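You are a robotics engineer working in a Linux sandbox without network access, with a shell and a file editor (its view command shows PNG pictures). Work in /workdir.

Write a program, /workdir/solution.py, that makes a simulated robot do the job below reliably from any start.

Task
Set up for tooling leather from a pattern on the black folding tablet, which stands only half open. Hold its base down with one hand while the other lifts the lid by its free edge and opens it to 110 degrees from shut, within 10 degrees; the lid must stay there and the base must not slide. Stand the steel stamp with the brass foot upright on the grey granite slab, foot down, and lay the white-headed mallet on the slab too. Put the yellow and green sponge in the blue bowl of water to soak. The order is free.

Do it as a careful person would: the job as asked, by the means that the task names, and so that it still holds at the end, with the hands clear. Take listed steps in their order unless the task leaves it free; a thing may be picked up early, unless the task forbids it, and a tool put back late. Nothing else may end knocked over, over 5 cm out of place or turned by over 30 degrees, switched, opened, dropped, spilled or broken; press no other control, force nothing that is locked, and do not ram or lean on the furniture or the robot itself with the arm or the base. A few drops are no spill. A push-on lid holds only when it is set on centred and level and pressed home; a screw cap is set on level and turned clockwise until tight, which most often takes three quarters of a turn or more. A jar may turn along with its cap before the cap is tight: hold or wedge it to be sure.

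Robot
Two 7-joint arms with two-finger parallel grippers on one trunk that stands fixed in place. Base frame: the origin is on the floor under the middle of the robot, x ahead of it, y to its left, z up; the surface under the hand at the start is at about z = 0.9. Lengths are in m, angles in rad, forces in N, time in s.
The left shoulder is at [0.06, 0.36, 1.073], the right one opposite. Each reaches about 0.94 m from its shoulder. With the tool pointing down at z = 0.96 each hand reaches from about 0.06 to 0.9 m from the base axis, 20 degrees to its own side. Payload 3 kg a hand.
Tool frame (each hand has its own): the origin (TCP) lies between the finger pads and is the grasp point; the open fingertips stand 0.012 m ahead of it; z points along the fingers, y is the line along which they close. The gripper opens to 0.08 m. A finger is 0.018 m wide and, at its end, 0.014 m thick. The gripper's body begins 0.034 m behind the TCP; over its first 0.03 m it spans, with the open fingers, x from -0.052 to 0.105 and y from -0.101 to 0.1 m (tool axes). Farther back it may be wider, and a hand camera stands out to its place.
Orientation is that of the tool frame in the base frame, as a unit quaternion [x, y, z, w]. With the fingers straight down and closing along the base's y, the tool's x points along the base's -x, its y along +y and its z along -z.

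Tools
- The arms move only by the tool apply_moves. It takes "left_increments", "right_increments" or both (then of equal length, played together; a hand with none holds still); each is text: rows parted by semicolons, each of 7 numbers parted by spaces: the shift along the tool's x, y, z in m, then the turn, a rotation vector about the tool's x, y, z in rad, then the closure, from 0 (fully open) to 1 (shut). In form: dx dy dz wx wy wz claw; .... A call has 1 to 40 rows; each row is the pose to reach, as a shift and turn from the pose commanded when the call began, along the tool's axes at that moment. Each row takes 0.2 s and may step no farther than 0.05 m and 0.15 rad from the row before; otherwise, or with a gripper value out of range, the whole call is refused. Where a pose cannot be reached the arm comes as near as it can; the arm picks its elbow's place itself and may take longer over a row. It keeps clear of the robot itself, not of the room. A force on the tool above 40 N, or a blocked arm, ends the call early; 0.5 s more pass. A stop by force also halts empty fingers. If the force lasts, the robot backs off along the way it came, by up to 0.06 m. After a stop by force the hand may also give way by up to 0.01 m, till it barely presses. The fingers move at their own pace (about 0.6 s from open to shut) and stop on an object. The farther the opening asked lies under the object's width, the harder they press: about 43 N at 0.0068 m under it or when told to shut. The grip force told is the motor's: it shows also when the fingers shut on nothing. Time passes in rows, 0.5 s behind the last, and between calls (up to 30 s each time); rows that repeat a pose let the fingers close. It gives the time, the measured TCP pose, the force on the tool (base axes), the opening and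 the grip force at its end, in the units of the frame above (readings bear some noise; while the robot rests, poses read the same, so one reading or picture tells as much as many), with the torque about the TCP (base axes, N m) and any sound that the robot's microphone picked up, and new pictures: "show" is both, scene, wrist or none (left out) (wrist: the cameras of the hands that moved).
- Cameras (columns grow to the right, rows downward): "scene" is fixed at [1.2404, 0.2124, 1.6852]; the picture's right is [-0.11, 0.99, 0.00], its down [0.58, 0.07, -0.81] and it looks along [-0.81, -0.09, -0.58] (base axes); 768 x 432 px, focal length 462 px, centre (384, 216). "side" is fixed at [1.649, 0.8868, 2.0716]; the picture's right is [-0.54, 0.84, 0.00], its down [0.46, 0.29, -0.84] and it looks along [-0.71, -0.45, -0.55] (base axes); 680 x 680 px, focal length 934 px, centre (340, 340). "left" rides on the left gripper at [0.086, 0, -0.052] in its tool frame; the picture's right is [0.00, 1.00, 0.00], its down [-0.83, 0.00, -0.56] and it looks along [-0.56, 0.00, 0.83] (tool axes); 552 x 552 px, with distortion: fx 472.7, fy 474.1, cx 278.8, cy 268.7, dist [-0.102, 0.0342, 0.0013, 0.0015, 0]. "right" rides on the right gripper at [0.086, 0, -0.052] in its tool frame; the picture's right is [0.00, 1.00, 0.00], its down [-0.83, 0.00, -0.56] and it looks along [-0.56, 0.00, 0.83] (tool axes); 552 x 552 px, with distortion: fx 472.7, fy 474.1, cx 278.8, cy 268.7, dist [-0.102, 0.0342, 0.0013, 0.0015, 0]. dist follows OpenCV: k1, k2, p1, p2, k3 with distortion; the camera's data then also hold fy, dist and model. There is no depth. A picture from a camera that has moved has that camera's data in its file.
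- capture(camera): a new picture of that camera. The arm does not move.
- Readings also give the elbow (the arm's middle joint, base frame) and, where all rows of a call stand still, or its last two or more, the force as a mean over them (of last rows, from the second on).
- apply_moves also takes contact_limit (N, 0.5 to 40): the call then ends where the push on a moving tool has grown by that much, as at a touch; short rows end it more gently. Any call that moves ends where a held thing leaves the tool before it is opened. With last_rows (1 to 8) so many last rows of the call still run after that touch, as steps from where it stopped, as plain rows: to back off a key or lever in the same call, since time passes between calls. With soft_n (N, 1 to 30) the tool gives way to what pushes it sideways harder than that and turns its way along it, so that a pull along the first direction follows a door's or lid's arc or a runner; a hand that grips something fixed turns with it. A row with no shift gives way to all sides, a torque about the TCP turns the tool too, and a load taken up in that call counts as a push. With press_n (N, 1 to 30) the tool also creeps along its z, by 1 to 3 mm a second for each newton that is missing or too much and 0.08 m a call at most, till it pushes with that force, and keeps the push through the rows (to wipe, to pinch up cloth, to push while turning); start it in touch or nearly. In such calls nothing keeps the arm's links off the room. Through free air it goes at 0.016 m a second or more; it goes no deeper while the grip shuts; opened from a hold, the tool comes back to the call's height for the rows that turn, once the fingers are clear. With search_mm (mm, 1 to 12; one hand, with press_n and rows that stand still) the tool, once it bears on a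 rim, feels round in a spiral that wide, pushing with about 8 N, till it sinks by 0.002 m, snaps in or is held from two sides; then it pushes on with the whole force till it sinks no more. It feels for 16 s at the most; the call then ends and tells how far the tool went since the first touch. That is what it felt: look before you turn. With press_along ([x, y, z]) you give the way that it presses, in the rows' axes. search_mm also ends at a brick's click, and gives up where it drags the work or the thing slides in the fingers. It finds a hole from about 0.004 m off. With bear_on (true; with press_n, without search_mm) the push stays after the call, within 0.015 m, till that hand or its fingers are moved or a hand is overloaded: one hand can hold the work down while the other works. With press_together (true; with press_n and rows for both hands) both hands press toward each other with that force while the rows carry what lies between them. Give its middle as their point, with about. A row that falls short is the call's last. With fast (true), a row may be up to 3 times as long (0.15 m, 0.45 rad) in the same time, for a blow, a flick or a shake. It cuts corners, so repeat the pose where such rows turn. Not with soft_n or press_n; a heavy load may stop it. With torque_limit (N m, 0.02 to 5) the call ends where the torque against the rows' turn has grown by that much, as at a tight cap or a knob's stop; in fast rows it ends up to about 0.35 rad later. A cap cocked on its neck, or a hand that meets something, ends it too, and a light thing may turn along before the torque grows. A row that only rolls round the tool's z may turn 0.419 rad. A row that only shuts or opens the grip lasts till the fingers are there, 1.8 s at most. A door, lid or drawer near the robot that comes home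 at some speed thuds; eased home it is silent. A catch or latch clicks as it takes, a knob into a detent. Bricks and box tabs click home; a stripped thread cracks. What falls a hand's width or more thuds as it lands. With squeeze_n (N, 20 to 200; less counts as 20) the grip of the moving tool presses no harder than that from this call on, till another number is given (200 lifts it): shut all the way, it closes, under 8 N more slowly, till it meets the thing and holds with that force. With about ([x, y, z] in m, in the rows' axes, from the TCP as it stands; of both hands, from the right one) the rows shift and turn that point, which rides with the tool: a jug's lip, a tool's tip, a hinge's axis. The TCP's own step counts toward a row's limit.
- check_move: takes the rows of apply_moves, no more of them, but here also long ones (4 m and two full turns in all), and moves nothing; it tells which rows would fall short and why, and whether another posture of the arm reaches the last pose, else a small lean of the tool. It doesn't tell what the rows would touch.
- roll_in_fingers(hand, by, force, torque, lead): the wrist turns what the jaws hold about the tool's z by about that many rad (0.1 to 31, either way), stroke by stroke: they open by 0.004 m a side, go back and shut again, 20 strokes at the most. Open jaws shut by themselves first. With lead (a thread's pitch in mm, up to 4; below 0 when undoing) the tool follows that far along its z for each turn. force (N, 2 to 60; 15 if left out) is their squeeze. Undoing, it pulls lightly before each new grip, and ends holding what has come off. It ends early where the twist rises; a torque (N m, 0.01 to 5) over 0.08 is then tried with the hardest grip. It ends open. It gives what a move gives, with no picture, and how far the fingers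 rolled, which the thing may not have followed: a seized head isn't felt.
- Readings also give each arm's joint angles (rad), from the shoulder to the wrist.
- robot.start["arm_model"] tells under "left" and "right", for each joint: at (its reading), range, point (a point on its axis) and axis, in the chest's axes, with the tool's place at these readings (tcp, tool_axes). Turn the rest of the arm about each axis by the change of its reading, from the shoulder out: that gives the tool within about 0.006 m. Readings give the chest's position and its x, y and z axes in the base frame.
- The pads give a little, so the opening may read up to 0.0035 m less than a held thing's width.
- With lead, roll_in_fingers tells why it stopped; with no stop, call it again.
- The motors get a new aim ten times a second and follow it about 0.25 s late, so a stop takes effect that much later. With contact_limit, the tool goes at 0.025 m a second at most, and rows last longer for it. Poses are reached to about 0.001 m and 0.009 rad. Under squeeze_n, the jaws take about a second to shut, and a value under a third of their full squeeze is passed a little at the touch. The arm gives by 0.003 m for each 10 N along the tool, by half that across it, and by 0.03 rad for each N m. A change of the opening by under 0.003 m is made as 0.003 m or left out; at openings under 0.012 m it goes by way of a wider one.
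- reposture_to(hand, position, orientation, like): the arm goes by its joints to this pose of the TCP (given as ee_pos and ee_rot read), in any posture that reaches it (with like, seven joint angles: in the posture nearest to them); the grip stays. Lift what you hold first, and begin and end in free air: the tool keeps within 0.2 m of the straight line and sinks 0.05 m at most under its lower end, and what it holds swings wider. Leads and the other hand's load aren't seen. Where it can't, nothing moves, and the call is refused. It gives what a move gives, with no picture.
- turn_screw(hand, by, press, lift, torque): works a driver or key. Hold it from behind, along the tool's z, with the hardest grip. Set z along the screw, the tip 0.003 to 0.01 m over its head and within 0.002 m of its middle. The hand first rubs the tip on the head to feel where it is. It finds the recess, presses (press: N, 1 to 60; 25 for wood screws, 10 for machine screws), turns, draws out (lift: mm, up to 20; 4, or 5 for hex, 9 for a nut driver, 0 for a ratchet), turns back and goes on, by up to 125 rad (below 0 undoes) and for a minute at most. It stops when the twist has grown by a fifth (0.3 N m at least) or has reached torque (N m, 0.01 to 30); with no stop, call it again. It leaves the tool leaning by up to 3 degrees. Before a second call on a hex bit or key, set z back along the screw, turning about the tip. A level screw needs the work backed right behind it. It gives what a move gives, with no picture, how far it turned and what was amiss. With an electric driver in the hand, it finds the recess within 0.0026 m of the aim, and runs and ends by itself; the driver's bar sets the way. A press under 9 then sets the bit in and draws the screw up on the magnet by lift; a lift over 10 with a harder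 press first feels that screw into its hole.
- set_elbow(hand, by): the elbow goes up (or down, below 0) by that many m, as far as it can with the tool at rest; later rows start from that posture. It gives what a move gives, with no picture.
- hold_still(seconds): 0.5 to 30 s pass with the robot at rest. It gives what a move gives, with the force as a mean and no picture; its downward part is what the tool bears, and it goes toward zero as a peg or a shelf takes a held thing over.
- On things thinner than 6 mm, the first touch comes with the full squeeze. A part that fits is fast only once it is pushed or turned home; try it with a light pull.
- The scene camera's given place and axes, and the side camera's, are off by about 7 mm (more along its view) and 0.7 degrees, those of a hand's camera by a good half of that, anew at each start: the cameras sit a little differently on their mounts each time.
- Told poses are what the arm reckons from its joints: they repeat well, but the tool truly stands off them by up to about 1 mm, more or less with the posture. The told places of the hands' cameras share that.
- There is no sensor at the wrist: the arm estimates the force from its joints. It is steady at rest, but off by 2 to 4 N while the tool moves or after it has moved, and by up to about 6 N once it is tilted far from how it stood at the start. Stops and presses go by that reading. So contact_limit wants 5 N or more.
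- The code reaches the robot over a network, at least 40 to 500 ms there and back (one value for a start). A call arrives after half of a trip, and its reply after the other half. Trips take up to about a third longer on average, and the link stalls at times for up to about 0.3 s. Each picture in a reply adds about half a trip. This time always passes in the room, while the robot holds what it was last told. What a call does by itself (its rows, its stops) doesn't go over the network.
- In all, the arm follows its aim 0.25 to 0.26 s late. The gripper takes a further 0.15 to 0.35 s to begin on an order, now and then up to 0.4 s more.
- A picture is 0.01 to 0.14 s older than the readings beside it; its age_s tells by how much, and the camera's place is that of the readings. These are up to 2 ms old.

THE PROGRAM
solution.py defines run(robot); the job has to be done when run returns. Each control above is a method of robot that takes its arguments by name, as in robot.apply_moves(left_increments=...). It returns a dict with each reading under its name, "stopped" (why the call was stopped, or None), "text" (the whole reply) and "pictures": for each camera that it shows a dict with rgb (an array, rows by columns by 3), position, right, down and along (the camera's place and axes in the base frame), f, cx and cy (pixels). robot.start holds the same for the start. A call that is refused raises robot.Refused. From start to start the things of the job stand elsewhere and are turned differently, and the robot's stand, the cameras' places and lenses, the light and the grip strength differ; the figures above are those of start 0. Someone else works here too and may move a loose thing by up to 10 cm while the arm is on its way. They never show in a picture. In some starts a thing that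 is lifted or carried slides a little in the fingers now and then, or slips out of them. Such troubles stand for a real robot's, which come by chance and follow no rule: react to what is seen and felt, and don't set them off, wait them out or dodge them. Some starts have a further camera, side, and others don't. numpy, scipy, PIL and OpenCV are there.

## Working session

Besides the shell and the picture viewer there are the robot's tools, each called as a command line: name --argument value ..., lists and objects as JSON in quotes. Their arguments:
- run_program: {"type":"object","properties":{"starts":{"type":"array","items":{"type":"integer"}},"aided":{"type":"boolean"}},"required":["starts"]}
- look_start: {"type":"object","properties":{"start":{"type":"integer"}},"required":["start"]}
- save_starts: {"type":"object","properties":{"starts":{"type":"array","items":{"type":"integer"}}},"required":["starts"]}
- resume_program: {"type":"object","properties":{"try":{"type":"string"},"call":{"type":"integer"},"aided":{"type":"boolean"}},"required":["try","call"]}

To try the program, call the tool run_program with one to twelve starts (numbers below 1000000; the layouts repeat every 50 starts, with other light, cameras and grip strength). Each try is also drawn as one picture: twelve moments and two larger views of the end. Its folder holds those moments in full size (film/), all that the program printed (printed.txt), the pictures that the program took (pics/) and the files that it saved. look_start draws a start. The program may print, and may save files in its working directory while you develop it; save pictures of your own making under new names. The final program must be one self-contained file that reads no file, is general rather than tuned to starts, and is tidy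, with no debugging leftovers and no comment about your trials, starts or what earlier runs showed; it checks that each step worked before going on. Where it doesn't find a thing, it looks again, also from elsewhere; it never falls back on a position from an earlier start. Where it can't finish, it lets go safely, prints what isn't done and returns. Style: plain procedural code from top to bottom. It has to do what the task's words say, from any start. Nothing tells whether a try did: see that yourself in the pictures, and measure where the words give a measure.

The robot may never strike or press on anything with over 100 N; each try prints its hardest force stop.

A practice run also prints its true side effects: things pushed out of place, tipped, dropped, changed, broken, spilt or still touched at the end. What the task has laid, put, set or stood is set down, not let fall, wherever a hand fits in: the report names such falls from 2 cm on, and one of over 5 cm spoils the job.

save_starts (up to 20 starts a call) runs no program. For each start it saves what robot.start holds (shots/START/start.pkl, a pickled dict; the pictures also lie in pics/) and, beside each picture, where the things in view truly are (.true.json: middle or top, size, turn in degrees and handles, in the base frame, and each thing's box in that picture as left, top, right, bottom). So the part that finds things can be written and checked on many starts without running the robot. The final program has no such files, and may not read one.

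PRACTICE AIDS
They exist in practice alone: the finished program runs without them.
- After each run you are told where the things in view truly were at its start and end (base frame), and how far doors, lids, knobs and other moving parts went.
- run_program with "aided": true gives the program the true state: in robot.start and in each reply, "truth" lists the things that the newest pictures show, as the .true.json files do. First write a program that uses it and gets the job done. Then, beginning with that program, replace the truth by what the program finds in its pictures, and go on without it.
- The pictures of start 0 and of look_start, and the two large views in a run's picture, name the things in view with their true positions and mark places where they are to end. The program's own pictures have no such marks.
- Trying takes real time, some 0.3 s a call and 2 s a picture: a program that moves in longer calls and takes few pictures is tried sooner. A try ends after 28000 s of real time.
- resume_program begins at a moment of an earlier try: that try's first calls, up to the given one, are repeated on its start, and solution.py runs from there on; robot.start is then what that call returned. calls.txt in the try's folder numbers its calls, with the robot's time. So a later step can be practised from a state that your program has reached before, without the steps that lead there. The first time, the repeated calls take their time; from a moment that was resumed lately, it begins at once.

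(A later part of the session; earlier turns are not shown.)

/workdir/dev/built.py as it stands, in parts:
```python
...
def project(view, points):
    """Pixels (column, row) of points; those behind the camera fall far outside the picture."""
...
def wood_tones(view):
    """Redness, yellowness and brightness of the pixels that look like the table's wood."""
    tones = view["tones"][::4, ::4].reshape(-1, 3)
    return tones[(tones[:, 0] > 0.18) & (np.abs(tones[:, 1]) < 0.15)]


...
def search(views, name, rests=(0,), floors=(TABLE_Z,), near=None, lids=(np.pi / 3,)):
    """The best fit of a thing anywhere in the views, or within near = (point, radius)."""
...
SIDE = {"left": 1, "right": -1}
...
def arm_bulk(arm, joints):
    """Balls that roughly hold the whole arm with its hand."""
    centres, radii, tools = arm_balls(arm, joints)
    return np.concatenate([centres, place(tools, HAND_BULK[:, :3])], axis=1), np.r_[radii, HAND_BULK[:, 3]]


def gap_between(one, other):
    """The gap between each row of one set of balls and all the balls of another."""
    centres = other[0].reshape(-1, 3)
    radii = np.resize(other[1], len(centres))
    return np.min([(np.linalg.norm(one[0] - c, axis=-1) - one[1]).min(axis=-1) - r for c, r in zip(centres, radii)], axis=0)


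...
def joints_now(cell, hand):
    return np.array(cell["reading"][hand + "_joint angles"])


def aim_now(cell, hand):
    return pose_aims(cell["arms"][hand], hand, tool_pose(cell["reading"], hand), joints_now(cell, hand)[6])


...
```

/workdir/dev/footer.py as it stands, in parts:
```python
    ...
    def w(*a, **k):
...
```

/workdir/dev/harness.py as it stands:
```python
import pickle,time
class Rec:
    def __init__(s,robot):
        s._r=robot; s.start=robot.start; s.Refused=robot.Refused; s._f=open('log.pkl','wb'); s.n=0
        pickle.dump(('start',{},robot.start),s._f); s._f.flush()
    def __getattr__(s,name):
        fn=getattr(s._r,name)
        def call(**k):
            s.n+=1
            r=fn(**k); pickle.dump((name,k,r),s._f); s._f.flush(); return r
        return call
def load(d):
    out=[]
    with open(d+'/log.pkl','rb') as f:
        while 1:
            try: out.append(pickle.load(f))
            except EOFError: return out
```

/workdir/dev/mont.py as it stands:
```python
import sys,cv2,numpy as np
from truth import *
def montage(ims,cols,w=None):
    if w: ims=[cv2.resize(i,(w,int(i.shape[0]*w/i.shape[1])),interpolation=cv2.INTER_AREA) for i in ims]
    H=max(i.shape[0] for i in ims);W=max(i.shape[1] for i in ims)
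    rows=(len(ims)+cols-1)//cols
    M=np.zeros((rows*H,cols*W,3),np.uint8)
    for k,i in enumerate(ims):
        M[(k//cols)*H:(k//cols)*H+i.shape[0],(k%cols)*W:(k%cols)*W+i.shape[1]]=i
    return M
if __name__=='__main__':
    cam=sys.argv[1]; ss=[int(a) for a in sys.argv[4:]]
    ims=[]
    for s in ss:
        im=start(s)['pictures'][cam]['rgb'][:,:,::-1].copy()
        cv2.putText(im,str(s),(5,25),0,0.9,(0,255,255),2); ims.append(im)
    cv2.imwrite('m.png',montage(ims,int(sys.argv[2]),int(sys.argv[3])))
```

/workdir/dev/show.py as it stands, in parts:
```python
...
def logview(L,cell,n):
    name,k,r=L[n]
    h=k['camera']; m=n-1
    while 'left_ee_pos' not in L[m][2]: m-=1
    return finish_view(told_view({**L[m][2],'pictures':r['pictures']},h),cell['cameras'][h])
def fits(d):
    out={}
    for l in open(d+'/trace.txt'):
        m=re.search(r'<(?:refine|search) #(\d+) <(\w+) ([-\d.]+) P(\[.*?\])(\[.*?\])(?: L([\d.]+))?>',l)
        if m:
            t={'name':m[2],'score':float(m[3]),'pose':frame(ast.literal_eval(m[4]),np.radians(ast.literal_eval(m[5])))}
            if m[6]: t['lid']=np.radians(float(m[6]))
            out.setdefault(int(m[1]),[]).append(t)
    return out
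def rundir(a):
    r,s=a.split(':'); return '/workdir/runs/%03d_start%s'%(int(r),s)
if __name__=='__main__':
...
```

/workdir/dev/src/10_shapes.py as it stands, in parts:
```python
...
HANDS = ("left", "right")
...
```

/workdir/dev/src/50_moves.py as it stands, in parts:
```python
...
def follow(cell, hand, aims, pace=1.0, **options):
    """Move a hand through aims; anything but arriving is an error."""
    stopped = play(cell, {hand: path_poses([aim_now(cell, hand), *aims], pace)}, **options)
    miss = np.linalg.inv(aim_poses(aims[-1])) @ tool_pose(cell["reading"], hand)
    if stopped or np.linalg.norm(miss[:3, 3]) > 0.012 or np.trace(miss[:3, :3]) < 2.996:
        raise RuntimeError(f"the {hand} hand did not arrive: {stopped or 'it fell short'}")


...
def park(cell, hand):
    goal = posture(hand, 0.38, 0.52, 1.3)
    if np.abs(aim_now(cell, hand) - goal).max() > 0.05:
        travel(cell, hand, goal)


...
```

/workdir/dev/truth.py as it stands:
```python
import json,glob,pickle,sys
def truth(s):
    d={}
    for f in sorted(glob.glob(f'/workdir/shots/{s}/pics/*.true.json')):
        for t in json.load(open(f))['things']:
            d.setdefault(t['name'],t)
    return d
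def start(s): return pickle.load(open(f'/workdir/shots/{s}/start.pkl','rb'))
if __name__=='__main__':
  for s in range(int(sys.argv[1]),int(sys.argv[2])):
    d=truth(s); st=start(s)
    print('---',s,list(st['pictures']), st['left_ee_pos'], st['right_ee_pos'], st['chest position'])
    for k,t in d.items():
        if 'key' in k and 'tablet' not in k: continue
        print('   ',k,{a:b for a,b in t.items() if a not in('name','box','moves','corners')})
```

```bash
cd /workdir; cat > dev/tr.sh <<'EOF'
#!/bin/bash
# tr.sh RUN:START [from-call [to-call]] : compact trace
d=$(printf "/workdir/runs/%03d_start%s" ${1%:*} ${1#*:})
python3 - $d ${2:-0} ${3:-9999} <<'P'
import sys,re
n=0
for l in open(sys.argv[1]+'/trace.txt'):
    if l.startswith('Traceback'): break
    m=re.search(r'#(\d+)',l); n=int(m[1]) if m else n
    if int(sys.argv[2])<=n<=int(sys.argv[3]) and '>travel' not in l:
        print(re.sub(r'^( +)',lambda m:' '*(len(m[1])//2),l.rstrip()).replace(', ',',').replace(' None','').replace('RuntimeError','')[:170])
P
EOF
chmod +x dev/tr.sh; dev/tr.sh 7:0 30 75; echo ...; dev/tr.sh 7:0 135 185
```

```text
 <search #30 <tablet 0.98 P[0.3993,-0.0977,0.9][0.0,0.0,-0.1] L59.7>
 <search #30 <slab 0.98 P[0.6533,0.2751,0.9][0.0,0.0,90.0]>
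 <search #30 <bowl 0.99 P[0.5122,0.5348,0.9][0.0,0.0,2.8]>
 <search #30 <sponge 1.00 P[0.2983,-0.4565,0.916][0.0,0.0,102.2]>
 <search #30 <mallet 0.83 P[0.6587,-0.2675,0.925][-3.0,2.0,112.7]>
 <search #30 <stamp 0.95 P[0.4969,0.1256,0.9][0.0,0.0,-0.8]>
<choose_transfer #30 [0.3150,right,P[0.0429,0.0,0.002][0.4,176.3,-15.4],False]
>transfer #30 t=35.8  mallet [right,P[0.0429,0.0,0.002][0.4,176.3,-15.4],False]
  <follow #31 l [0.3817,0.5201,1.2984] F[-0.2,-0.9,0.7] w0.08 g0.0
 >pick #31 t=56.7  right mallet P[0.0429,0.0,0.002][0.4,176.3,-15.4]
   <follow #33 r [0.6292,-0.2334,1.003] F[-2.9,0.5,-0.9] w0.0501 g0.1
  <refine #35 <mallet 0.87 P[0.6599,-0.2678,0.925][-3.0,2.0,112.5]>
  <follow #36 r [0.6374,-0.231,0.9645] F[-2.9,1.3,0.2] w0.0501 g0.0
  <refine #38 <mallet 0.78 P[0.6601,-0.2673,0.925][-3.0,2.0,112.7]>
  <follow #39 r [0.6439,-0.2277,0.9247] F[-4.0,1.8,2.2] w0.0501 g0.1
  <set_opening #40 0.0235 r [0.6437,-0.2278,0.9245] F[-3.4,2.2,2.1] w0.0235 g43.1
   <refine #42 <mallet 0.09 P[0.66,-0.2671,0.9252][-4.4,3.0,112.3]>
  <seen_in_hand #42 [P[0.0426,-0.0,-0.0007][-0.2,-174.8,15.3],0.0943]
 !follow ('the right hand did not arrive: stopped in row 4 (right hand): the held thing left the tool; the commanded pose is now the measured one')
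!transfer ('the mallet slipped from the fingers')
>get_clear #43 t=75.6
 <follow #44 r [0.6334,-0.2319,1.009] F[-0.7,2.5,-1.3] w0.0 g33.1
  <follow #45 r [0.3803,-0.5202,1.3] F[-0.7,0.8,0.3] w0.0 g33.1
>find_again #45 t=82.8  mallet right
  <follow #46 r [0.5426,-0.2868,1.2488] F[-2.6,2.6,-1.1] w0.0 g34.1
  <follow #49 r [0.5842,-0.1743,1.2496] F[-0.9,1.6,-0.2] w0.0 g33.3
  <follow #53 r [0.6153,-0.3795,1.25] F[-1.1,3.1,0.3] w0.0 g32.9
 <search #55 <mallet 0.88 P[0.6702,-0.2639,0.925][-3.0,2.0,113.1]>  cpu 2.4
<choose_transfer #55 [0.3209,right,P[0.0429,0.0,0.002][0.4,176.3,-15.4],False]
>transfer #55 t=98.7  mallet [right,P[0.0429,0.0,0.002][0.4,176.3,-15.4],False]
 >pick #55 t=98.7  right mallet P[0.0429,0.0,0.002][0.4,176.3,-15.4]
   <follow #56 r [0.6404,-0.2296,1.0035] F[-2.5,-0.8,0.7] w0.0497 g0.2
  <refine #58 <mallet 0.90 P[0.6708,-0.2634,0.925][-3.0,2.0,113.3]>
  <follow #59 r [0.6475,-0.226,0.9645] F[-0.4,2.0,0.4] w0.0497 g0.1
  <refine #61 <mallet 0.77 P[0.6707,-0.2633,0.925][-3.0,2.0,113.2]>
  <follow #62 r [0.6539,-0.2247,0.9242] F[-1.3,2.2,1.5] w0.0497 g0.1
  <set_opening #63 0.0235 r [0.6541,-0.2247,0.9244] F[-0.9,0.7,0.6] w0.0235 g43.1
   <refine #65 <mallet 0.10 P[0.6706,-0.2632,0.9257][-4.3,3.1,113.1]>
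  <seen_in_hand #65 [P[0.042,-0.0,-0.0014][-0.2,-174.7,15.3],0.0963]
 <follow #66 r [0.654,-0.2243,0.9497] F[-2.8,2.2,-2.0] w0.0235 g43.2
 >look_in_hand #66 t=116.8
   <refine #68 <mallet 0.15 P[0.6711,-0.2637,0.9506][-4.1,3.0,113.1]>
  <seen_in_hand #68 [P[0.043,-0.0,-0.0015][-0.2,-174.9,15.3],0.1503]
 >carry #68 t=117.9  [A(46,4,4),A(46,)] 0.0350
  <follow #70 r [0.6063,0.215,0.9996] F[-2.4,1.8,-2.6] w0.0233 g43.5
 <carry #70 P[0.6133,0.1721,0.965][-2.6,2.2,99.9]  cpu 5.0
 >look_in_hand #70 t=130.9
   <refine #72 <mallet 0.13 P[0.6142,0.1727,0.9989][-3.5,3.1,99.9]>
  <seen_in_hand #72 [P[0.0429,-0.0001,0.0009][-0.2,-175.0,15.3],0.1285]
 >set_down #72 t=132.0  P[0.6133,0.1721,0.965][-2.6,2.2,99.9] False
  <follow #73 r [0.6053,0.2145,0.9849] F[-2.8,1.1,-5.1] w0.0233 g43.1
  <feel_down #74 True r [0.6053,0.2145,0.9666] F[-1.8,2.4,-1.7] w0.0233 g42.7
  >let_go #74 t=136.6  0.0500
   <set_opening #75 0.0503 r [0.6051,0.2145,0.9667] F[-2.5,2.0,0.5] w0.0503 g0.2
...
  <follow #135 r [0.3735,0.196,1.2518] F[-1.5,0.7,2.0] w0.08 g0.0
  <follow #138 r [0.4581,0.1534,1.2504] F[-1.7,2.3,1.2] w0.08 g0.2
  <follow #141 r [0.4283,0.1747,1.2501] F[-1.8,1.6,-0.5] w0.08 g0.1
 <search #143 <sponge 1.00 P[0.4276,0.3022,0.916][0.0,0.0,58.6]>
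<choose_transfer #143 [0.2716,left,P[0.0,0.0,0.013][180.0,0.0,0.0],False]
>transfer #143 t=280.0  sponge [left,P[0.0,0.0,0.013][180.0,0.0,0.0],False]
  <follow #145 r [0.3813,-0.5202,1.3005] F[-1.0,2.8,-1.5] w0.08 g0.1
 >pick #145 t=287.9  left sponge P[0.0,0.0,0.013][180.0,0.0,0.0]
   <follow #147 l [0.4288,0.3017,1.0097] F[0.6,1.0,0.0] w0.08 g0.0
  <refine #149 <sponge 1.00 P[0.4299,0.3011,0.916][0.0,0.0,58.5]>
  <follow #150 l [0.4296,0.3018,0.9688] F[1.2,-0.1,0.9] w0.08 g0.0
  <refine #152 <sponge 0.83 P[0.4299,0.3008,0.916][0.0,0.0,58.6]>
  <follow #153 l [0.4299,0.3005,0.9289] F[1.3,-0.6,1.1] w0.08 g0.1
  <set_opening #154 0.0455 l [0.4299,0.3005,0.9294] F[1.2,-0.7,3.0] w0.0455 g5.0
   <refine #156 <sponge 0.64 P[0.4299,0.3007,0.916][-1.3,2.4,58.4]>
  <seen_in_hand #156 [P[0.0002,-0.0001,0.0134][180.0,0.0,3.9],0.6390]
 <follow #157 l [0.4295,0.3006,0.9542] F[1.1,1.3,-0.6] w0.0452 g4.7
 >look_in_hand #157 t=307.9
   <refine #159 <sponge 0.59 P[0.4295,0.3004,0.9371][-1.5,2.7,58.4]>
  <seen_in_hand #159 [P[-0.0004,0.0001,0.0167][179.9,0.0,4.5],0.5907]
 >carry #159 t=309.0  [A(12,4,4),A(12,)] 0.0750
  <follow #160 l [0.5113,0.5349,1.0637] F[0.9,-1.0,0.5] w0.046 g4.3
 <carry #160 P[0.5122,0.5348,0.93][0.0,0.0,92.8]
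 >look_in_hand #160 t=316.2
   <refine #162 <sponge 0.62 P[0.5123,0.5349,1.047][-2.1,2.1,93.1]>
  <seen_in_hand #162 [P[-0.0001,-0.0,0.0164][179.9,0.0,5.1],0.6208]
 <refine #162 <bowl 1.00 P[0.5134,0.5354,0.9][0.0,0.0,4.2]>
 >set_down #162 t=317.3  P[0.5134,0.5354,0.93][0.0,0.0,92.8] True
  <follow #163 l [0.5123,0.5352,0.9663] F[1.8,-0.5,0.7] w0.046 g4.5
  <feel_down #164 False l [0.5127,0.5356,0.947] F[0.8,-0.7,2.4] w0.046 g4.4
  >let_go #164 t=323.6  0.0680
   <set_opening #165 0.0680 l [0.5127,0.5356,0.9465] F[0.7,0.1,1.0] w0.068 g0.1
   <follow #166 l [0.5128,0.5348,1.0067] F[0.9,-0.5,-0.4] w0.068 g0.0
 <refine #168 <sponge 0.22 P[0.5129,0.5304,0.93][0.0,0.0,94.3]>
 >find_again #168 t=328.6  sponge left
   <follow #170 l [0.4008,0.4917,1.2503] F[1.5,0.9,0.3] w0.068 g0.0
   <follow #173 l [0.4945,0.4172,1.2499] F[0.8,0.4,0.3] w0.068 g0.1
   <follow #177 l [0.4182,0.6106,1.2495] F[0.8,0.4,-0.3] w0.068 g0.0
  <search #179 <sponge 0.23 P[0.7229,0.634,0.916][0.0,0.0,52.6]>
   <follow #180 l [0.3799,0.5193,1.2998] F[0.5,-0.1,-1.2] w0.068 g0.0
```

```bash
cd /workdir; grep -n "hold_base" runs/007_start17/trace.txt | head -2; dev/tr.sh 7:17 190 240 | head -70
```

```text
201:  >hold_base #242 t=421.3  left P[0.0882, -0.11, 0.0257][178.5, -0.0, -23.5]
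  <search #192 <sponge 0.40 P[1.0412,0.051,0.916][0.0,0.0,59.5]>
 !find_again ('the sponge is not to be seen')
!transfer ('the sponge is not to be seen')
>get_clear #192 t=338.3
  <follow #193 l [0.3802,0.5201,1.302] F[-1.9,-1.1,0.3] w0.0683 g0.1
  <follow #194 r [0.3804,-0.5211,1.2996] F[1.5,1.6,-0.4] w0.0799 g0.2
>find_again #194 t=346.4  sponge left
  <follow #195 l [0.4063,0.4296,1.2498] F[-0.6,0.1,0.6] w0.0683 g0.0
  <follow #198 l [0.4852,0.3398,1.2492] F[-0.9,1.5,-1.0] w0.0683 g0.0
  <follow #202 l [0.4442,0.5436,1.2499] F[-1.4,-1.4,-0.2] w0.0683 g0.0
 <search #204 <sponge 0.28 P[0.5202,0.4537,0.956][0.0,0.0,112.1]>
  <follow #205 l [0.3798,0.52,1.2999] F[-0.9,0.7,0.7] w0.0683 g0.0
 <search #235 <sponge 0.62 P[1.1035,0.1137,0.916][0.0,0.0,30.1]>
<choose_transfer #235 [inf,left,None,False]
<plan_opening #235 [2.1075,right,P[0.222,0.08,0.0][-59.8,-82.3,82.3],P[0.0882,-0.11,0.0257][178.5,-0.0,-23.5]]
>open_lid #235 t=401.2  [right,P[0.222,0.08,0.0][-59.8,-82.3,82.3],P[0.0882,-0.11,0.0257][178.5,-0.0,-23.5]]
  <follow #236 r [0.3802,-0.5199,1.2986] F[0.6,1.5,-0.3] w0.0799 g0.0
  <follow #237 l [0.3874,0.1404,0.9931] F[-0.1,1.1,1.7] w0.0 g2.3
  <follow #238 r [0.4248,-0.0752,1.1635] F[0.8,2.4,1.3] w0.049 g0.1
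```

```bash
cd /workdir; dev/tr.sh 7:17 240 256 | head -40; dev/tr.sh 7:0 110 134 | tail -22; cd dev; python show.py -c 7:0 168 172 176 7:2 34
```

```text
 <refine #242 <tablet 0.91 P[0.4794,0.0165,0.9][0.0,0.0,171.9] L59.4>
 >hold_base #242 t=421.3  left P[0.0882,-0.11,0.0257][178.5,-0.0,-23.5]
  <follow #243 l [0.4048,0.1374,0.9377] F[-2.3,0.2,1.0] w0.0 g1.8
  <feel_down #244 True l [0.4046,0.1373,0.9256] F[-0.4,-0.4,1.1] w0.0 g2.3
 >swing_lid #245 t=428.6  right P[0.222,0.08,0.0][-59.8,-82.3,82.3]
  <follow #246 r [0.4545,-0.0608,1.1125] F[0.3,1.0,1.2] w0.049 g0.1
  <set_opening #247 0.0116 r [0.4542,-0.0608,1.1116] F[2.1,2.4,0.5] w0.0116 g18.2
  <set_opening #251 0.0507 r [0.6401,-0.0866,1.1287] F[-1.0,-1.6,-1.1] w0.0507 g0.1
 <follow #252 r [0.6587,-0.1099,1.1843] F[-0.7,0.1,0.0] w0.0507 g0.1
 <follow #253 l [0.3891,0.1399,0.9767] F[0.2,1.2,-1.1] w0.0 g1.9
<choose_transfer #253 [inf,left,None,False]
>inspect #253 t=448.2
 >get_clear #253 t=448.2
   <follow #254 r [0.3791,-0.519,1.3003] F[-0.1,0.1,-1.1] w0.0507 g0.0
   <follow #255 l [0.3808,0.5215,1.2997] F[-1.9,-0.2,-0.1] w0.0 g2.1
  <follow #123 r [0.4321,0.2716,1.1296] F[-3.5,1.5,-0.9] w0.0491 g4.0
 <carry #123 P[0.43,0.27,0.916][0.0,0.0,60.0]  cpu 2.5
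 >look_in_hand #123 t=238.3
   <refine #125 <sponge 0.74 P[0.4294,0.2699,1.1173][-0.7,1.5,60.1]>
  <seen_in_hand #125 [P[0.0048,0.0,0.0123][-1.2,-168.1,-11.8],0.7418]
 >set_down #125 t=239.4  P[0.43,0.27,0.916][0.0,0.0,60.0] False
  !follow ('the right hand did not arrive: stopped in row 3 (left hand): the arm was blocked (arm near the other arm); the commanded pose is now the measured one')
 !set_down ('the right hand did not arrive: stopped in row 3 (left hand): the arm was blocked (arm near the other arm); the commanded pose is now the measured one')
!transfer ('the right hand did not arrive: stopped in row 3 (left hand): the arm was blocked (arm near the other arm); the commanded pose is now the measured one')
>get_clear #126 t=240.7
 >put_aside #126 t=240.7
  >carry #126 t=240.7  [A(200,4,4),A(200,)] 0.0350
   <follow #127 r [0.4308,0.2996,0.9658] F[-1.0,2.9,1.5] w0.0491 g4.1
  <carry #127 P[0.43,0.3,0.916][0.0,0.0,60.0]
  >set_down #127 t=246.3  P[0.43,0.3,0.916][0.0,0.0,60.0]
   <follow #128 r [0.4316,0.3002,0.9496] F[-0.5,2.7,-0.5] w0.0491 g3.9
   <feel_down #129 False r [0.4316,0.2999,0.9251] F[-3.9,2.8,5.0] w0.0493 g5.6
   >let_go #129 t=251.2  0.0800
    <set_opening #130 0.0800 r [0.4318,0.3004,0.9268] F[-2.9,0.5,0.9] w0.08 g0.0
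    <follow #131 r [0.4327,0.2857,0.9808] F[-2.4,3.3,-1.0] w0.08 g0.1
  <follow #133 r [0.3817,-0.5196,1.3024] F[-2.4,1.8,-0.3] w0.08 g0.1
>find_again #133 t=263.6  sponge rightTraceback (most recent call last):
  File "/workdir/dev/show.py", line 26, in <module>
    n=int(a); v=logview(L,cell,n); T=F.get(n) or F.get(n+2) or F.get(n+4) or []
                ~~~~~~~^^^^^^^^^^
  File "/workdir/dev/show.py", line 6, in logview
    h=k['camera']; m=n-1
      ~^^^^^^^^^^
KeyError: 'camera'
```

View /workdir/dev/m.png

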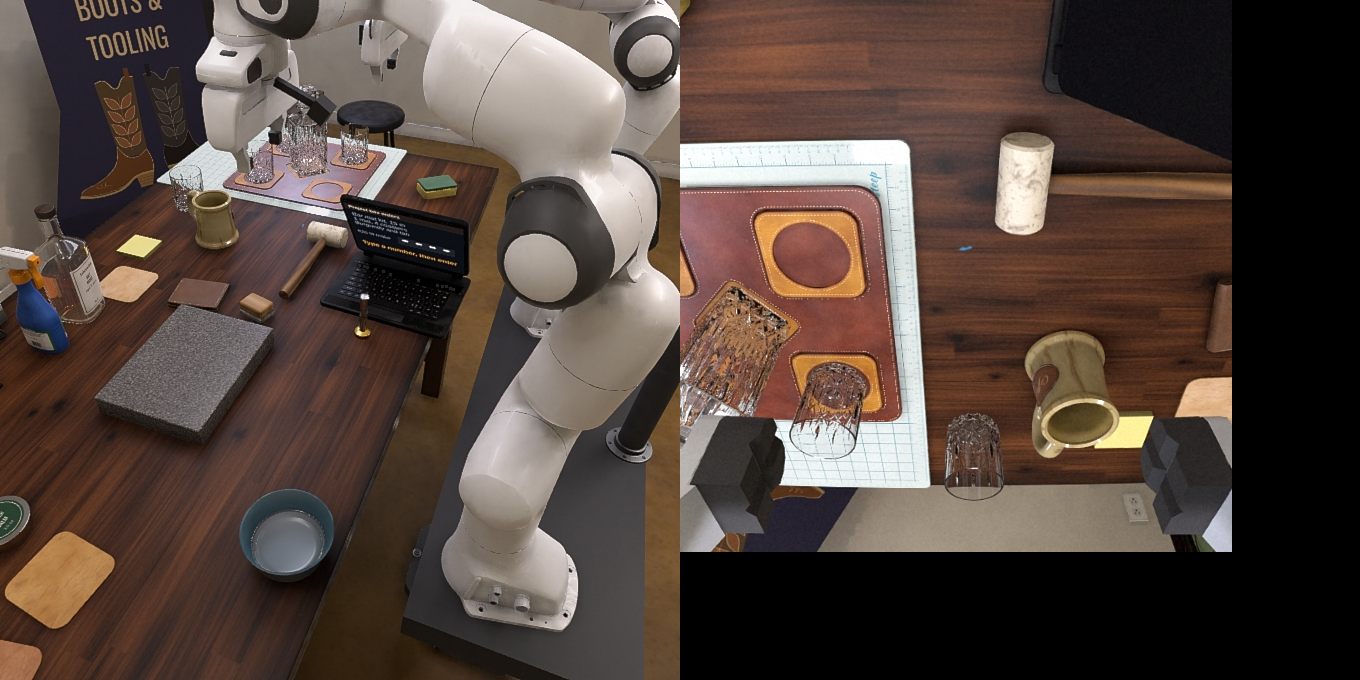

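```bash
cd /workdir/dev; python - <<'EOF'
s=open('show.py').read()
s=s.replace("n=int(a); v=logview(L,cell,n); T=F.get(n) or F.get(n+2) or F.get(n+4) or []","n=int(a)\n        while L[n][0]!='capture': n+=1\n        v=logview(L,cell,n); T=F.get(n) or next((F[m] for m in range(n,n+9) if m in F),[])")
open('show.py','w').write(s)
EOF
python show.py -c 7:0 168 172 176 7:2 34
python - <<'EOF'
from lib import *
L=load('../runs/007_start17')
for n in range(243,254):
    nm,k,r=L[n]; print(n,nm,{a:b for a,b in k.items() if 'incr' not in a},r['time'],r['stopped'],'L',r['left_ee_pos'],r['left_wrist_force'],'R',r['right_wrist_force'],r['right_torque'],r['right_gripper_width'])
print(L[245][2]['text'][:900])
EOF
```

```text
243 apply_moves {} 423.9 None L [0.4048, 0.1374, 0.9377] [-2.3, 0.2, 1.0] R [1.4, 1.9, 0.3] [0.04, 0.19, -0.03] 0.049
244 apply_moves {'contact_limit': 6} 426.4 stopped in row 9 (left hand): the force on the tool changed by as much as was asked; the commanded pose now lies on the row's line, as far along as the tool got L [0.4046, 0.1373, 0.9256] [-0.4, -0.4, 1.1] R [1.1, 1.9, 0.3] [0.03, 0.17, -0.03] 0.049
245 apply_moves {'press_n': 18, 'press_along': [0.2603, -0.0, 0.9655], 'bear_on': True} 428.6 None L [0.4048, 0.1373, 0.9256] [-3.2, 0.7, 19.6] R [0.2, 1.8, 0.3] [0.07, 0.05, -0.1] 0.049
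246 apply_moves {'contact_limit': 10} 431.7 None L [0.4048, 0.1373, 0.9256] [-2.8, 0.5, 17.0] R [0.3, 1.0, 1.2] [-0.18, 0.26, 0.06] 0.049
247 apply_moves {'squeeze_n': 20} 434.6 None L [0.4049, 0.1372, 0.9256] [-2.6, 0.4, 16.6] R [2.1, 2.4, 0.5] [-0.13, 0.28, 0.11] 0.0116
248 hold_still {'seconds': 0.6} 435.8 None L [0.4049, 0.1372, 0.9256] [-2.7, 0.4, 17.0] R [1.7, 2.3, 0.4] [-0.14, 0.24, 0.18] 0.0116
249 apply_moves {} 439.4 None L [0.4054, 0.1371, 0.9255] [-2.5, 0.0, 16.8] R [-4.1, 2.7, -2.5] [-0.34, -0.35, 0.26] 0.0116
250 apply_moves {} 443.0 None L [0.4057, 0.1369, 0.9255] [0.7, -2.5, 18.8] R [-5.1, 1.2, -5.7] [-0.12, -0.38, 0.16] 0.0116
251 apply_moves {} 445.0 None L [0.4057, 0.1369, 0.9255] [0.8, -2.1, 18.8] R [-1.0, -1.6, -1.1] [-0.12, -0.25, -0.01] 0.0507
252 apply_moves {} 446.6 None L [0.4057, 0.1369, 0.9255] [0.6, -2.3, 19.2] R [-0.7, 0.1, 0.0] [-0.12, -0.28, -0.05] 0.0507
253 apply_moves {} 448.2 None L [0.3891, 0.1399, 0.9767] [0.2, 1.2, -1.1] R [-0.7, -0.6, 1.1] [0.03, -0.37, -0.08] 0.0507
time: 428.6
left_ee_pos: [0.4048, 0.1373, 0.9256]
left_ee_rot: [0.068, 0.989, -0.009, 0.133]
left_wrist_force: [-3.2, 0.7, 19.6]
left_mean force: [-3.19, 0.51, 16.92]
left_still pressing with: 18
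left_torque: [0.11, 0.08, 0.06]
left_gripper_width: 0.0
left_grip_force: 2.1
left_joint angles: [2.459, 1.134, -1.674, 2.707, 1.4, 0.974, -0.408]
left_elbow: [-0.1079, 0.118, 1.2139]
right_ee_pos: [0.4245, -0.0753, 1.1631]
right_ee_rot: [-0.656, 0.695, -0.092, 0.28]
right_wrist_force: [0.2, 1.8, 0.3]
right_mean force: [0.23, 1.76, 0.32]
right_torque: [0.07, 0.05, -0.1]
right_gripper_width: 0.049
right_grip_force: 0.2
right_joint angles: [2.032, -1.239, -0.918, 2.489, -1.388, 1.384, 0.038]
right_elbow: [0.2439, -0.584, 1.223]
left joints allow a turn about the tool's z of: [3.84, -2.443]
chest position: [-0.0003, -0.0003, 1.0732]
chest axes: [[1.0, 0.0, 0.0003], [0.0, 1.0, 0.0001], [-0.0003, -0.0
```

View /workdir/dev/m.png

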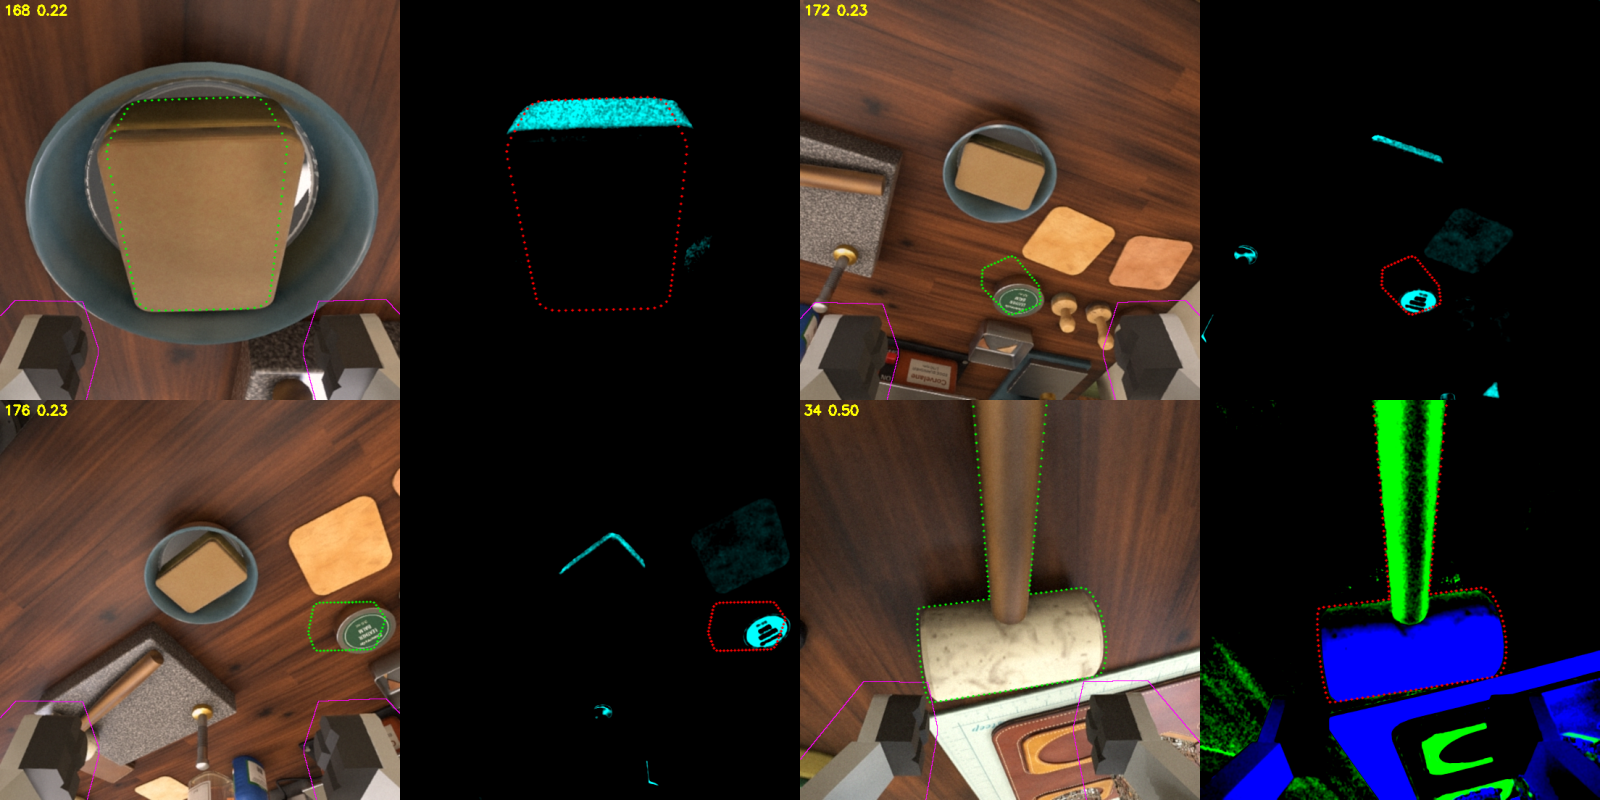

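```bash
cd /workdir/dev; cat > z3.py <<'EOF'
from lib import *
for d in ('007_start17','007_start2'):
    L=load('../runs/'+d); cell=pickle.load(open('../runs/'+d+'/cell.pkl','rb')); last={}
    for n,(nm,k,r) in enumerate(L):
        for h in HANDS:
            if h+'_increments' in k and np.allclose(r[h+'_ee_pos'],[0.38,SIDE[h]*0.52,1.3],atol=0.01): print(n,h,r[h+'_joint angles'],r[h+'_elbow'])
    for h in HANDS:
        a=cell['arms'][h]; q=joints_now(cell,h); print('end',h,q,aim_now(cell,h),np.minimum(q-a['range'][:,0],a['range'][:,1]-q).min())
print(a['range'].T)
d='007_start0';L=load('../runs/'+d); cell=pickle.load(open('../runs/'+d+'/cell.pkl','rb'))
for n in (123,126,127,128,129):
    cell['reading']=L[n][2]; B=[arm_bulk(cell['arms'][h],joints_now(cell,h)[None]) for h in HANDS]
    print(n,gap_between(*B),[ (L[n][2][h+'_ee_pos'],L[n][2][h+'_elbow'],L[n][2][h+'_joint angles']) for h in HANDS])
EOF
python z3.py
```

```text
31 left [0.623, -0.813, -0.614, 2.004, -0.454, 1.826, 0.045] [-0.061, 0.5062, 1.3391]
55 right [0.761, -0.894, -0.661, 1.991, -0.52, 1.878, 0.133] [-0.0542, -0.5381, 1.322]
102 left [0.445, -0.745, -0.548, 2.023, -0.363, 1.768, -0.051] [-0.0681, 0.4689, 1.353]
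127 right [0.829, -0.923, -0.674, 1.979, -0.557, 1.916, 0.18] [-0.0459, -0.552, 1.315]
162 left [0.072, -0.63, -0.344, 2.032, -0.202, 1.707, -0.232] [-0.061, 0.397, 1.3741]
193 left [0.724, -0.864, -0.646, 1.99, -0.504, 1.871, 0.106] [-0.055, 0.5281, 1.3291]
194 right [1.038, -1.07, -0.693, 1.965, -0.677, 2.025, 0.316] [-0.0201, -0.5989, 1.2801]
205 left [0.606, -0.81, -0.609, 2.007, -0.443, 1.819, 0.044] [-0.063, 0.5031, 1.3399]
236 right [1.328, -1.281, -0.651, 1.932, -0.827, 2.227, 0.527] [0.04, -0.648, 1.2261]
254 right [1.23, -1.211, -0.668, 1.946, -0.777, 2.155, 0.463] [0.017, -0.634, 1.245]
255 left [1.864, 0.698, -2.644, 2.019, 0.321, 1.751, -0.826] [0.055, 0.207, 1.3619]
end left [ 2.433  0.518 -2.281  1.492  0.538  2.309  0.323] [0.3297 0.0995 1.3703 0.0013 0.3497 0.0041] 0.4293400000000003
end right [ 2.217 -1.086 -1.086  1.141 -1.028  2.484  0.595] [ 0.5794 -0.4201  1.2745 -0.0044  0.3497  0.002 ] 0.6401400000000002
31 right [0.459, -0.749, -0.546, 2.019, -0.374, 1.773, -0.04] [-0.0681, -0.471, 1.3519]
40 left [0.138, -0.635, -0.377, 2.018, -0.23, 1.721, -0.208] [-0.0601, 0.407, 1.3731]
59 left [-0.127, -0.602, -0.216, 2.039, -0.127, 1.691, -0.321] [-0.0541, 0.363, 1.379]
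78 left [-0.389, -0.574, -0.047, 2.03, -0.028, 1.686, -0.428] [-0.0361, 0.3249, 1.3831]
112 left [-0.937, -0.614, 0.307, 2.03, 0.176, 1.702, -0.663] [0.0099, 0.2499, 1.3769]
end left [-0.956 -0.618  0.318  2.03   0.183  1.703 -0.672] [ 0.3807  0.52    1.3002 -0.     -0.     -0.002 ] 1.0068700000000002
end right [ 1.897  0.646 -1.063  1.763  0.618  1.131 -0.415] [ 0.4011  0.1809  0.9837 -0.0157  0.0071  1.0455] 0.9653400000000001
[[-2.8623 -1.7279 -2.8623  0.1047 -2.8623 -0.576  -3.6477]
 [ 2.8623  1.7279  2.8623  3.0369  2.8623  3.1241  2.0769]]
123 [0.0192] [([0.3812, 0.52, 1.3019], [0.097, 0.1802, 1.343], [1.628, 0.792, -2.536, 1.997, 0.428, 1.819, -0.958]), ([0.4321, 0.2716, 1.1296], [0.1201, -0.13, 1.2971], [1.58, 0.627, -0.848, 1.269, 0.646, 1.316, -0.297])]
126 [0.0154] [([0.3812, 0.5202, 1.3019], [0.097, 0.1802, 1.343], [1.628, 0.792, -2.536, 1.997, 0.428, 1.819, -0.958]), ([0.4312, 0.2701, 1.1297], [0.115, -0.133, 1.3022], [1.602, 0.607, -0.855, 1.304, 0.635, 1.283, -0.293])]
127 [0.0262] [([0.3812, 0.5201, 1.3018], [0.097, 0.1802, 1.343], [1.628, 0.792, -2.536, 1.997, 0.428, 1.819, -0.958]), ([0.4308, 0.2996, 0.9658], [0.126, -0.096, 1.254], [1.513, 0.77, -0.66, 1.408, 0.71, 0.99, -0.361])]
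128 [0.0258] [([0.3814, 0.5199, 1.3019], [0.097, 0.1802, 1.343], [1.628, 0.792, -2.536, 1.997, 0.428, 1.819, -0.958]), ([0.4316, 0.3002, 0.9496], [0.1239, -0.0911, 1.246], [1.524, 0.803, -0.672, 1.41, 0.747, 0.976, -0.38])]
129 [0.0314] [([0.381, 0.52, 1.302], [0.097, 0.1802, 1.343], [1.628, 0.792, -2.536, 1.997, 0.428, 1.819, -0.958]), ([0.4316, 0.2999, 0.9251], [0.127, -0.0859, 1.2389], [1.51, 0.827, -0.644, 1.424, 0.766, 0.929, -0.398])]
```

```bash
cd /workdir/dev
cat > z4.py <<'EOF'
from show import *
def tones(v,cam,pts):
    t=v['tones']-cam['wood']; w=wood_tones(v)
    if len(w)>2000: t[...,2]=v['tones'][...,2]-np.median(w[:,2])
    return np.array([t[y-2:y+3,x-2:x+3].mean((0,1)) for x,y in pts]).round(2).tolist()
k=552/400
for a,n,P in (('7:2',34,{'wood':[(50,100),(350,100),(150,170)],'head':[(140,210),(140,216),(140,225),(140,240),(140,270),(290,230),(300,240)],'handle':[(190,100),(215,100),(230,100)],'board':[(170,330)]}),
              ('7:0',168,{'wet':[(200,200),(200,280),(130,150),(200,115)],'bowl':[(50,200),(200,70),(350,200)],'water':[(100,190),(200,88)],'wood':[(30,30)]}),
              ('7:0',172,{'wet':[(200,175)],'slab':[(50,220),(70,170)],'coaster':[(270,240),(350,260)],'handle':[(30,180),(60,183)]})):
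    d=rundir(a); L=load(d); cell=pickle.load(open(d+'/cell.pkl','rb')); v=logview(L,cell,n)
    for nm,p in P.items(): print(a,n,nm,tones(v,cell['cameras'][v['hand']],(np.array(p)*k).astype(int)))
for s in (0,3,17):
    d=rundir('7:%d'%s); L=load(d); cell=pickle.load(open(d+'/cell.pkl','rb'))
    b=cell['things']['bowl']['pose'][:3,3]
    for n in range(len(L)):
        if L[n][0]=='capture':
            v=logview(L,cell,n); p=project(v,b+Z*0.055)
            if (p>10).all() and (p<400).all(): print(s,n,tones(v,cell['cameras'][v['hand']],[p.astype(int)])[0],end=' ')
    print()
EOF
python z4.py
```

```text
7:2 34 wood [[-0.09000000357627869, -0.05999999865889549, -0.25999999046325684], [0.05000000074505806, -0.0, 0.1899999976158142], [0.009999999776482582, -0.019999999552965164, -0.38999998569488525]]
7:2 34 head [[-0.20999999344348907, 0.20000000298023224, -0.03999999910593033], [-0.23000000417232513, 0.1599999964237213, 0.2199999988079071], [-0.25999999046325684, 0.12999999523162842, 0.5299999713897705], [-0.28999999165534973, 0.12999999523162842, 0.9399999976158142], [-0.3100000023841858, 0.09000000357627869, 1.2400000095367432], [-0.30000001192092896, 0.10000000149011612, 1.2000000476837158], [-0.3199999928474426, 0.10000000149011612, 1.2599999904632568]]
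7:2 34 handle [[-0.019999999552965164, 0.25, 0.36000001430511475], [-0.14000000059604645, 0.029999999329447746, 0.27000001072883606], [-0.05999999865889549, 0.17000000178813934, 0.27000001072883606]]
7:2 34 board [[-0.41999998688697815, 0.05999999865889549, 1.4199999570846558]]
7:0 168 wet [[-0.1599999964237213, 0.25, 0.6600000262260437], [-0.17000000178813934, 0.17000000178813934, 0.6800000071525574], [-0.09000000357627869, 0.23000000417232513, 0.49000000953674316], [-0.1599999964237213, 0.46000000834465027, -0.33000001311302185]]
7:0 168 bowl [[-0.6000000238418579, 0.10999999940395355, 0.36000001430511475], [-0.5199999809265137, 0.10000000149011612, 0.5099999904632568], [-0.5299999713897705, 0.12999999523162842, 0.25999999046325684]]
7:0 168 water [[-0.4099999964237213, 0.019999999552965164, 0.23999999463558197], [-0.3700000047683716, 0.029999999329447746, 0.30000001192092896]]
7:0 168 wood [[0.05000000074505806, 0.019999999552965164, -0.17000000178813934]]
7:0 172 wet [[-0.1599999964237213, 0.25999999046325684, 0.7599999904632568]]
7:0 172 slab [[-0.3199999928474426, 0.009999999776482582, 0.6200000047683716], [-0.25, 0.009999999776482582, -0.3199999928474426]]
7:0 172 coaster [[-0.12999999523162842, 0.3199999928474426, 1.0099999904632568], [-0.05000000074505806, 0.15000000596046448, 0.8899999856948853]]
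7:0 172 handle [[-0.10000000149011612, 0.18000000715255737, 0.7400000095367432], [-0.09000000357627869, 0.15000000596046448, 0.5600000023841858]]
0 3 [-0.47999998927116394, 0.05000000074505806, 0.75] 0 8 [-0.44999998807907104, 0.03999999910593033, 0.8999999761581421] 0 23 [-0.44999998807907104, 0.029999999329447746, 0.9800000190734863] 0 125 [-0.6299999952316284, 0.44999998807907104, 0.25999999046325684] 0 140 [-0.44999998807907104, 0.05000000074505806, 0.6299999952316284] 0 162 [-0.17000000178813934, 0.699999988079071, 0.75] 0 168 [-0.1599999964237213, 0.1899999976158142, 0.6600000262260437] 0 172 [-0.15000000596046448, 0.25, 0.7599999904632568] 0 175 [-0.15000000596046448, 0.25999999046325684, 0.8500000238418579] 0 179 [-0.1599999964237213, 0.23000000417232513, 0.7300000190734863] 0 183 [-0.15000000596046448, 0.25999999046325684, 0.7099999785423279] 0 188 [-0.15000000596046448, 0.25999999046325684, 0.699999988079071] 0 203 [-0.15000000596046448, 0.25, 0.8199999928474426] 
3 3 [-0.4300000071525574, 0.03999999910593033, 1.0099999904632568] 3 8 [-0.49000000953674316, 0.03999999910593033, 0.47999998927116394] 3 102 [-0.23000000417232513, 0.6200000047683716, 0.4399999976158142] 3 108 [-0.12999999523162842, 0.2199999988079071, 0.699999988079071] 3 112 [-0.14000000059604645, 0.20999999344348907, 0.800000011920929] 3 115 [-0.14000000059604645, 0.23000000417232513, 0.800000011920929] 3 119 [-0.15000000596046448, 0.23000000417232513, 0.75] 3 123 [-0.12999999523162842, 0.23999999463558197, 0.6700000166893005] 3 128 [-0.12999999523162842, 0.23000000417232513, 0.5400000214576721] 
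17 3 [-0.4699999988079071, 0.05000000074505806, 0.8899999856948853] 17 8 [-0.46000000834465027, 0.05000000074505806, 0.8700000047683716] 17 13 [-0.4300000071525574, 0.03999999910593033, 0.9399999976158142] 17 23 [-0.4300000071525574, 0.03999999910593033, 1.0299999713897705] 17 145 [-0.17000000178813934, 0.6800000071525574, 0.7200000286102295] 17 151 [-0.1599999964237213, 0.20000000298023224, 0.6499999761581421] 17 154 [-0.15000000596046448, 0.25, 0.75] 17 157 [-0.15000000596046448, 0.27000001072883606, 0.7799999713897705] 17 161 [-0.1599999964237213, 0.23000000417232513, 0.7599999904632568] 17 165 [-0.14000000059604645, 0.25999999046325684, 0.7099999785423279] 17 170 [-0.15000000596046448, 0.25, 0.7400000095367432] 17 175 [-0.12999999523162842, 0.27000001072883606, 0.699999988079071] 17 185 [-0.14000000059604645, 0.27000001072883606, 0.7699999809265137] 17 197 [-0.15000000596046448, 0.25, 0.75] 17 200 [-0.15000000596046448, 0.2800000011920929, 0.7799999713897705] 17 204 [-0.1599999964237213, 0.2199999988079071, 0.7599999904632568] 17 208 [-0.15000000596046448, 0.27000001072883606, 0.7200000286102295] 17 213 [-0.15000000596046448, 0.25, 0.75] 17 218 [-0.12999999523162842, 0.25999999046325684, 0.6899999976158142] 17 228 [-0.14000000059604645, 0.27000001072883606, 0.7799999713897705] 17 258 [-0.14000000059604645, 0.27000001072883606, 0.6800000071525574] 17 263 [-0.15000000596046448, 0.25999999046325684, 0.7200000286102295] 17 268 [-0.14000000059604645, 0.27000001072883606, 0.6899999976158142] 17 278 [-0.14000000059604645, 0.27000001072883606, 0.75] 
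```

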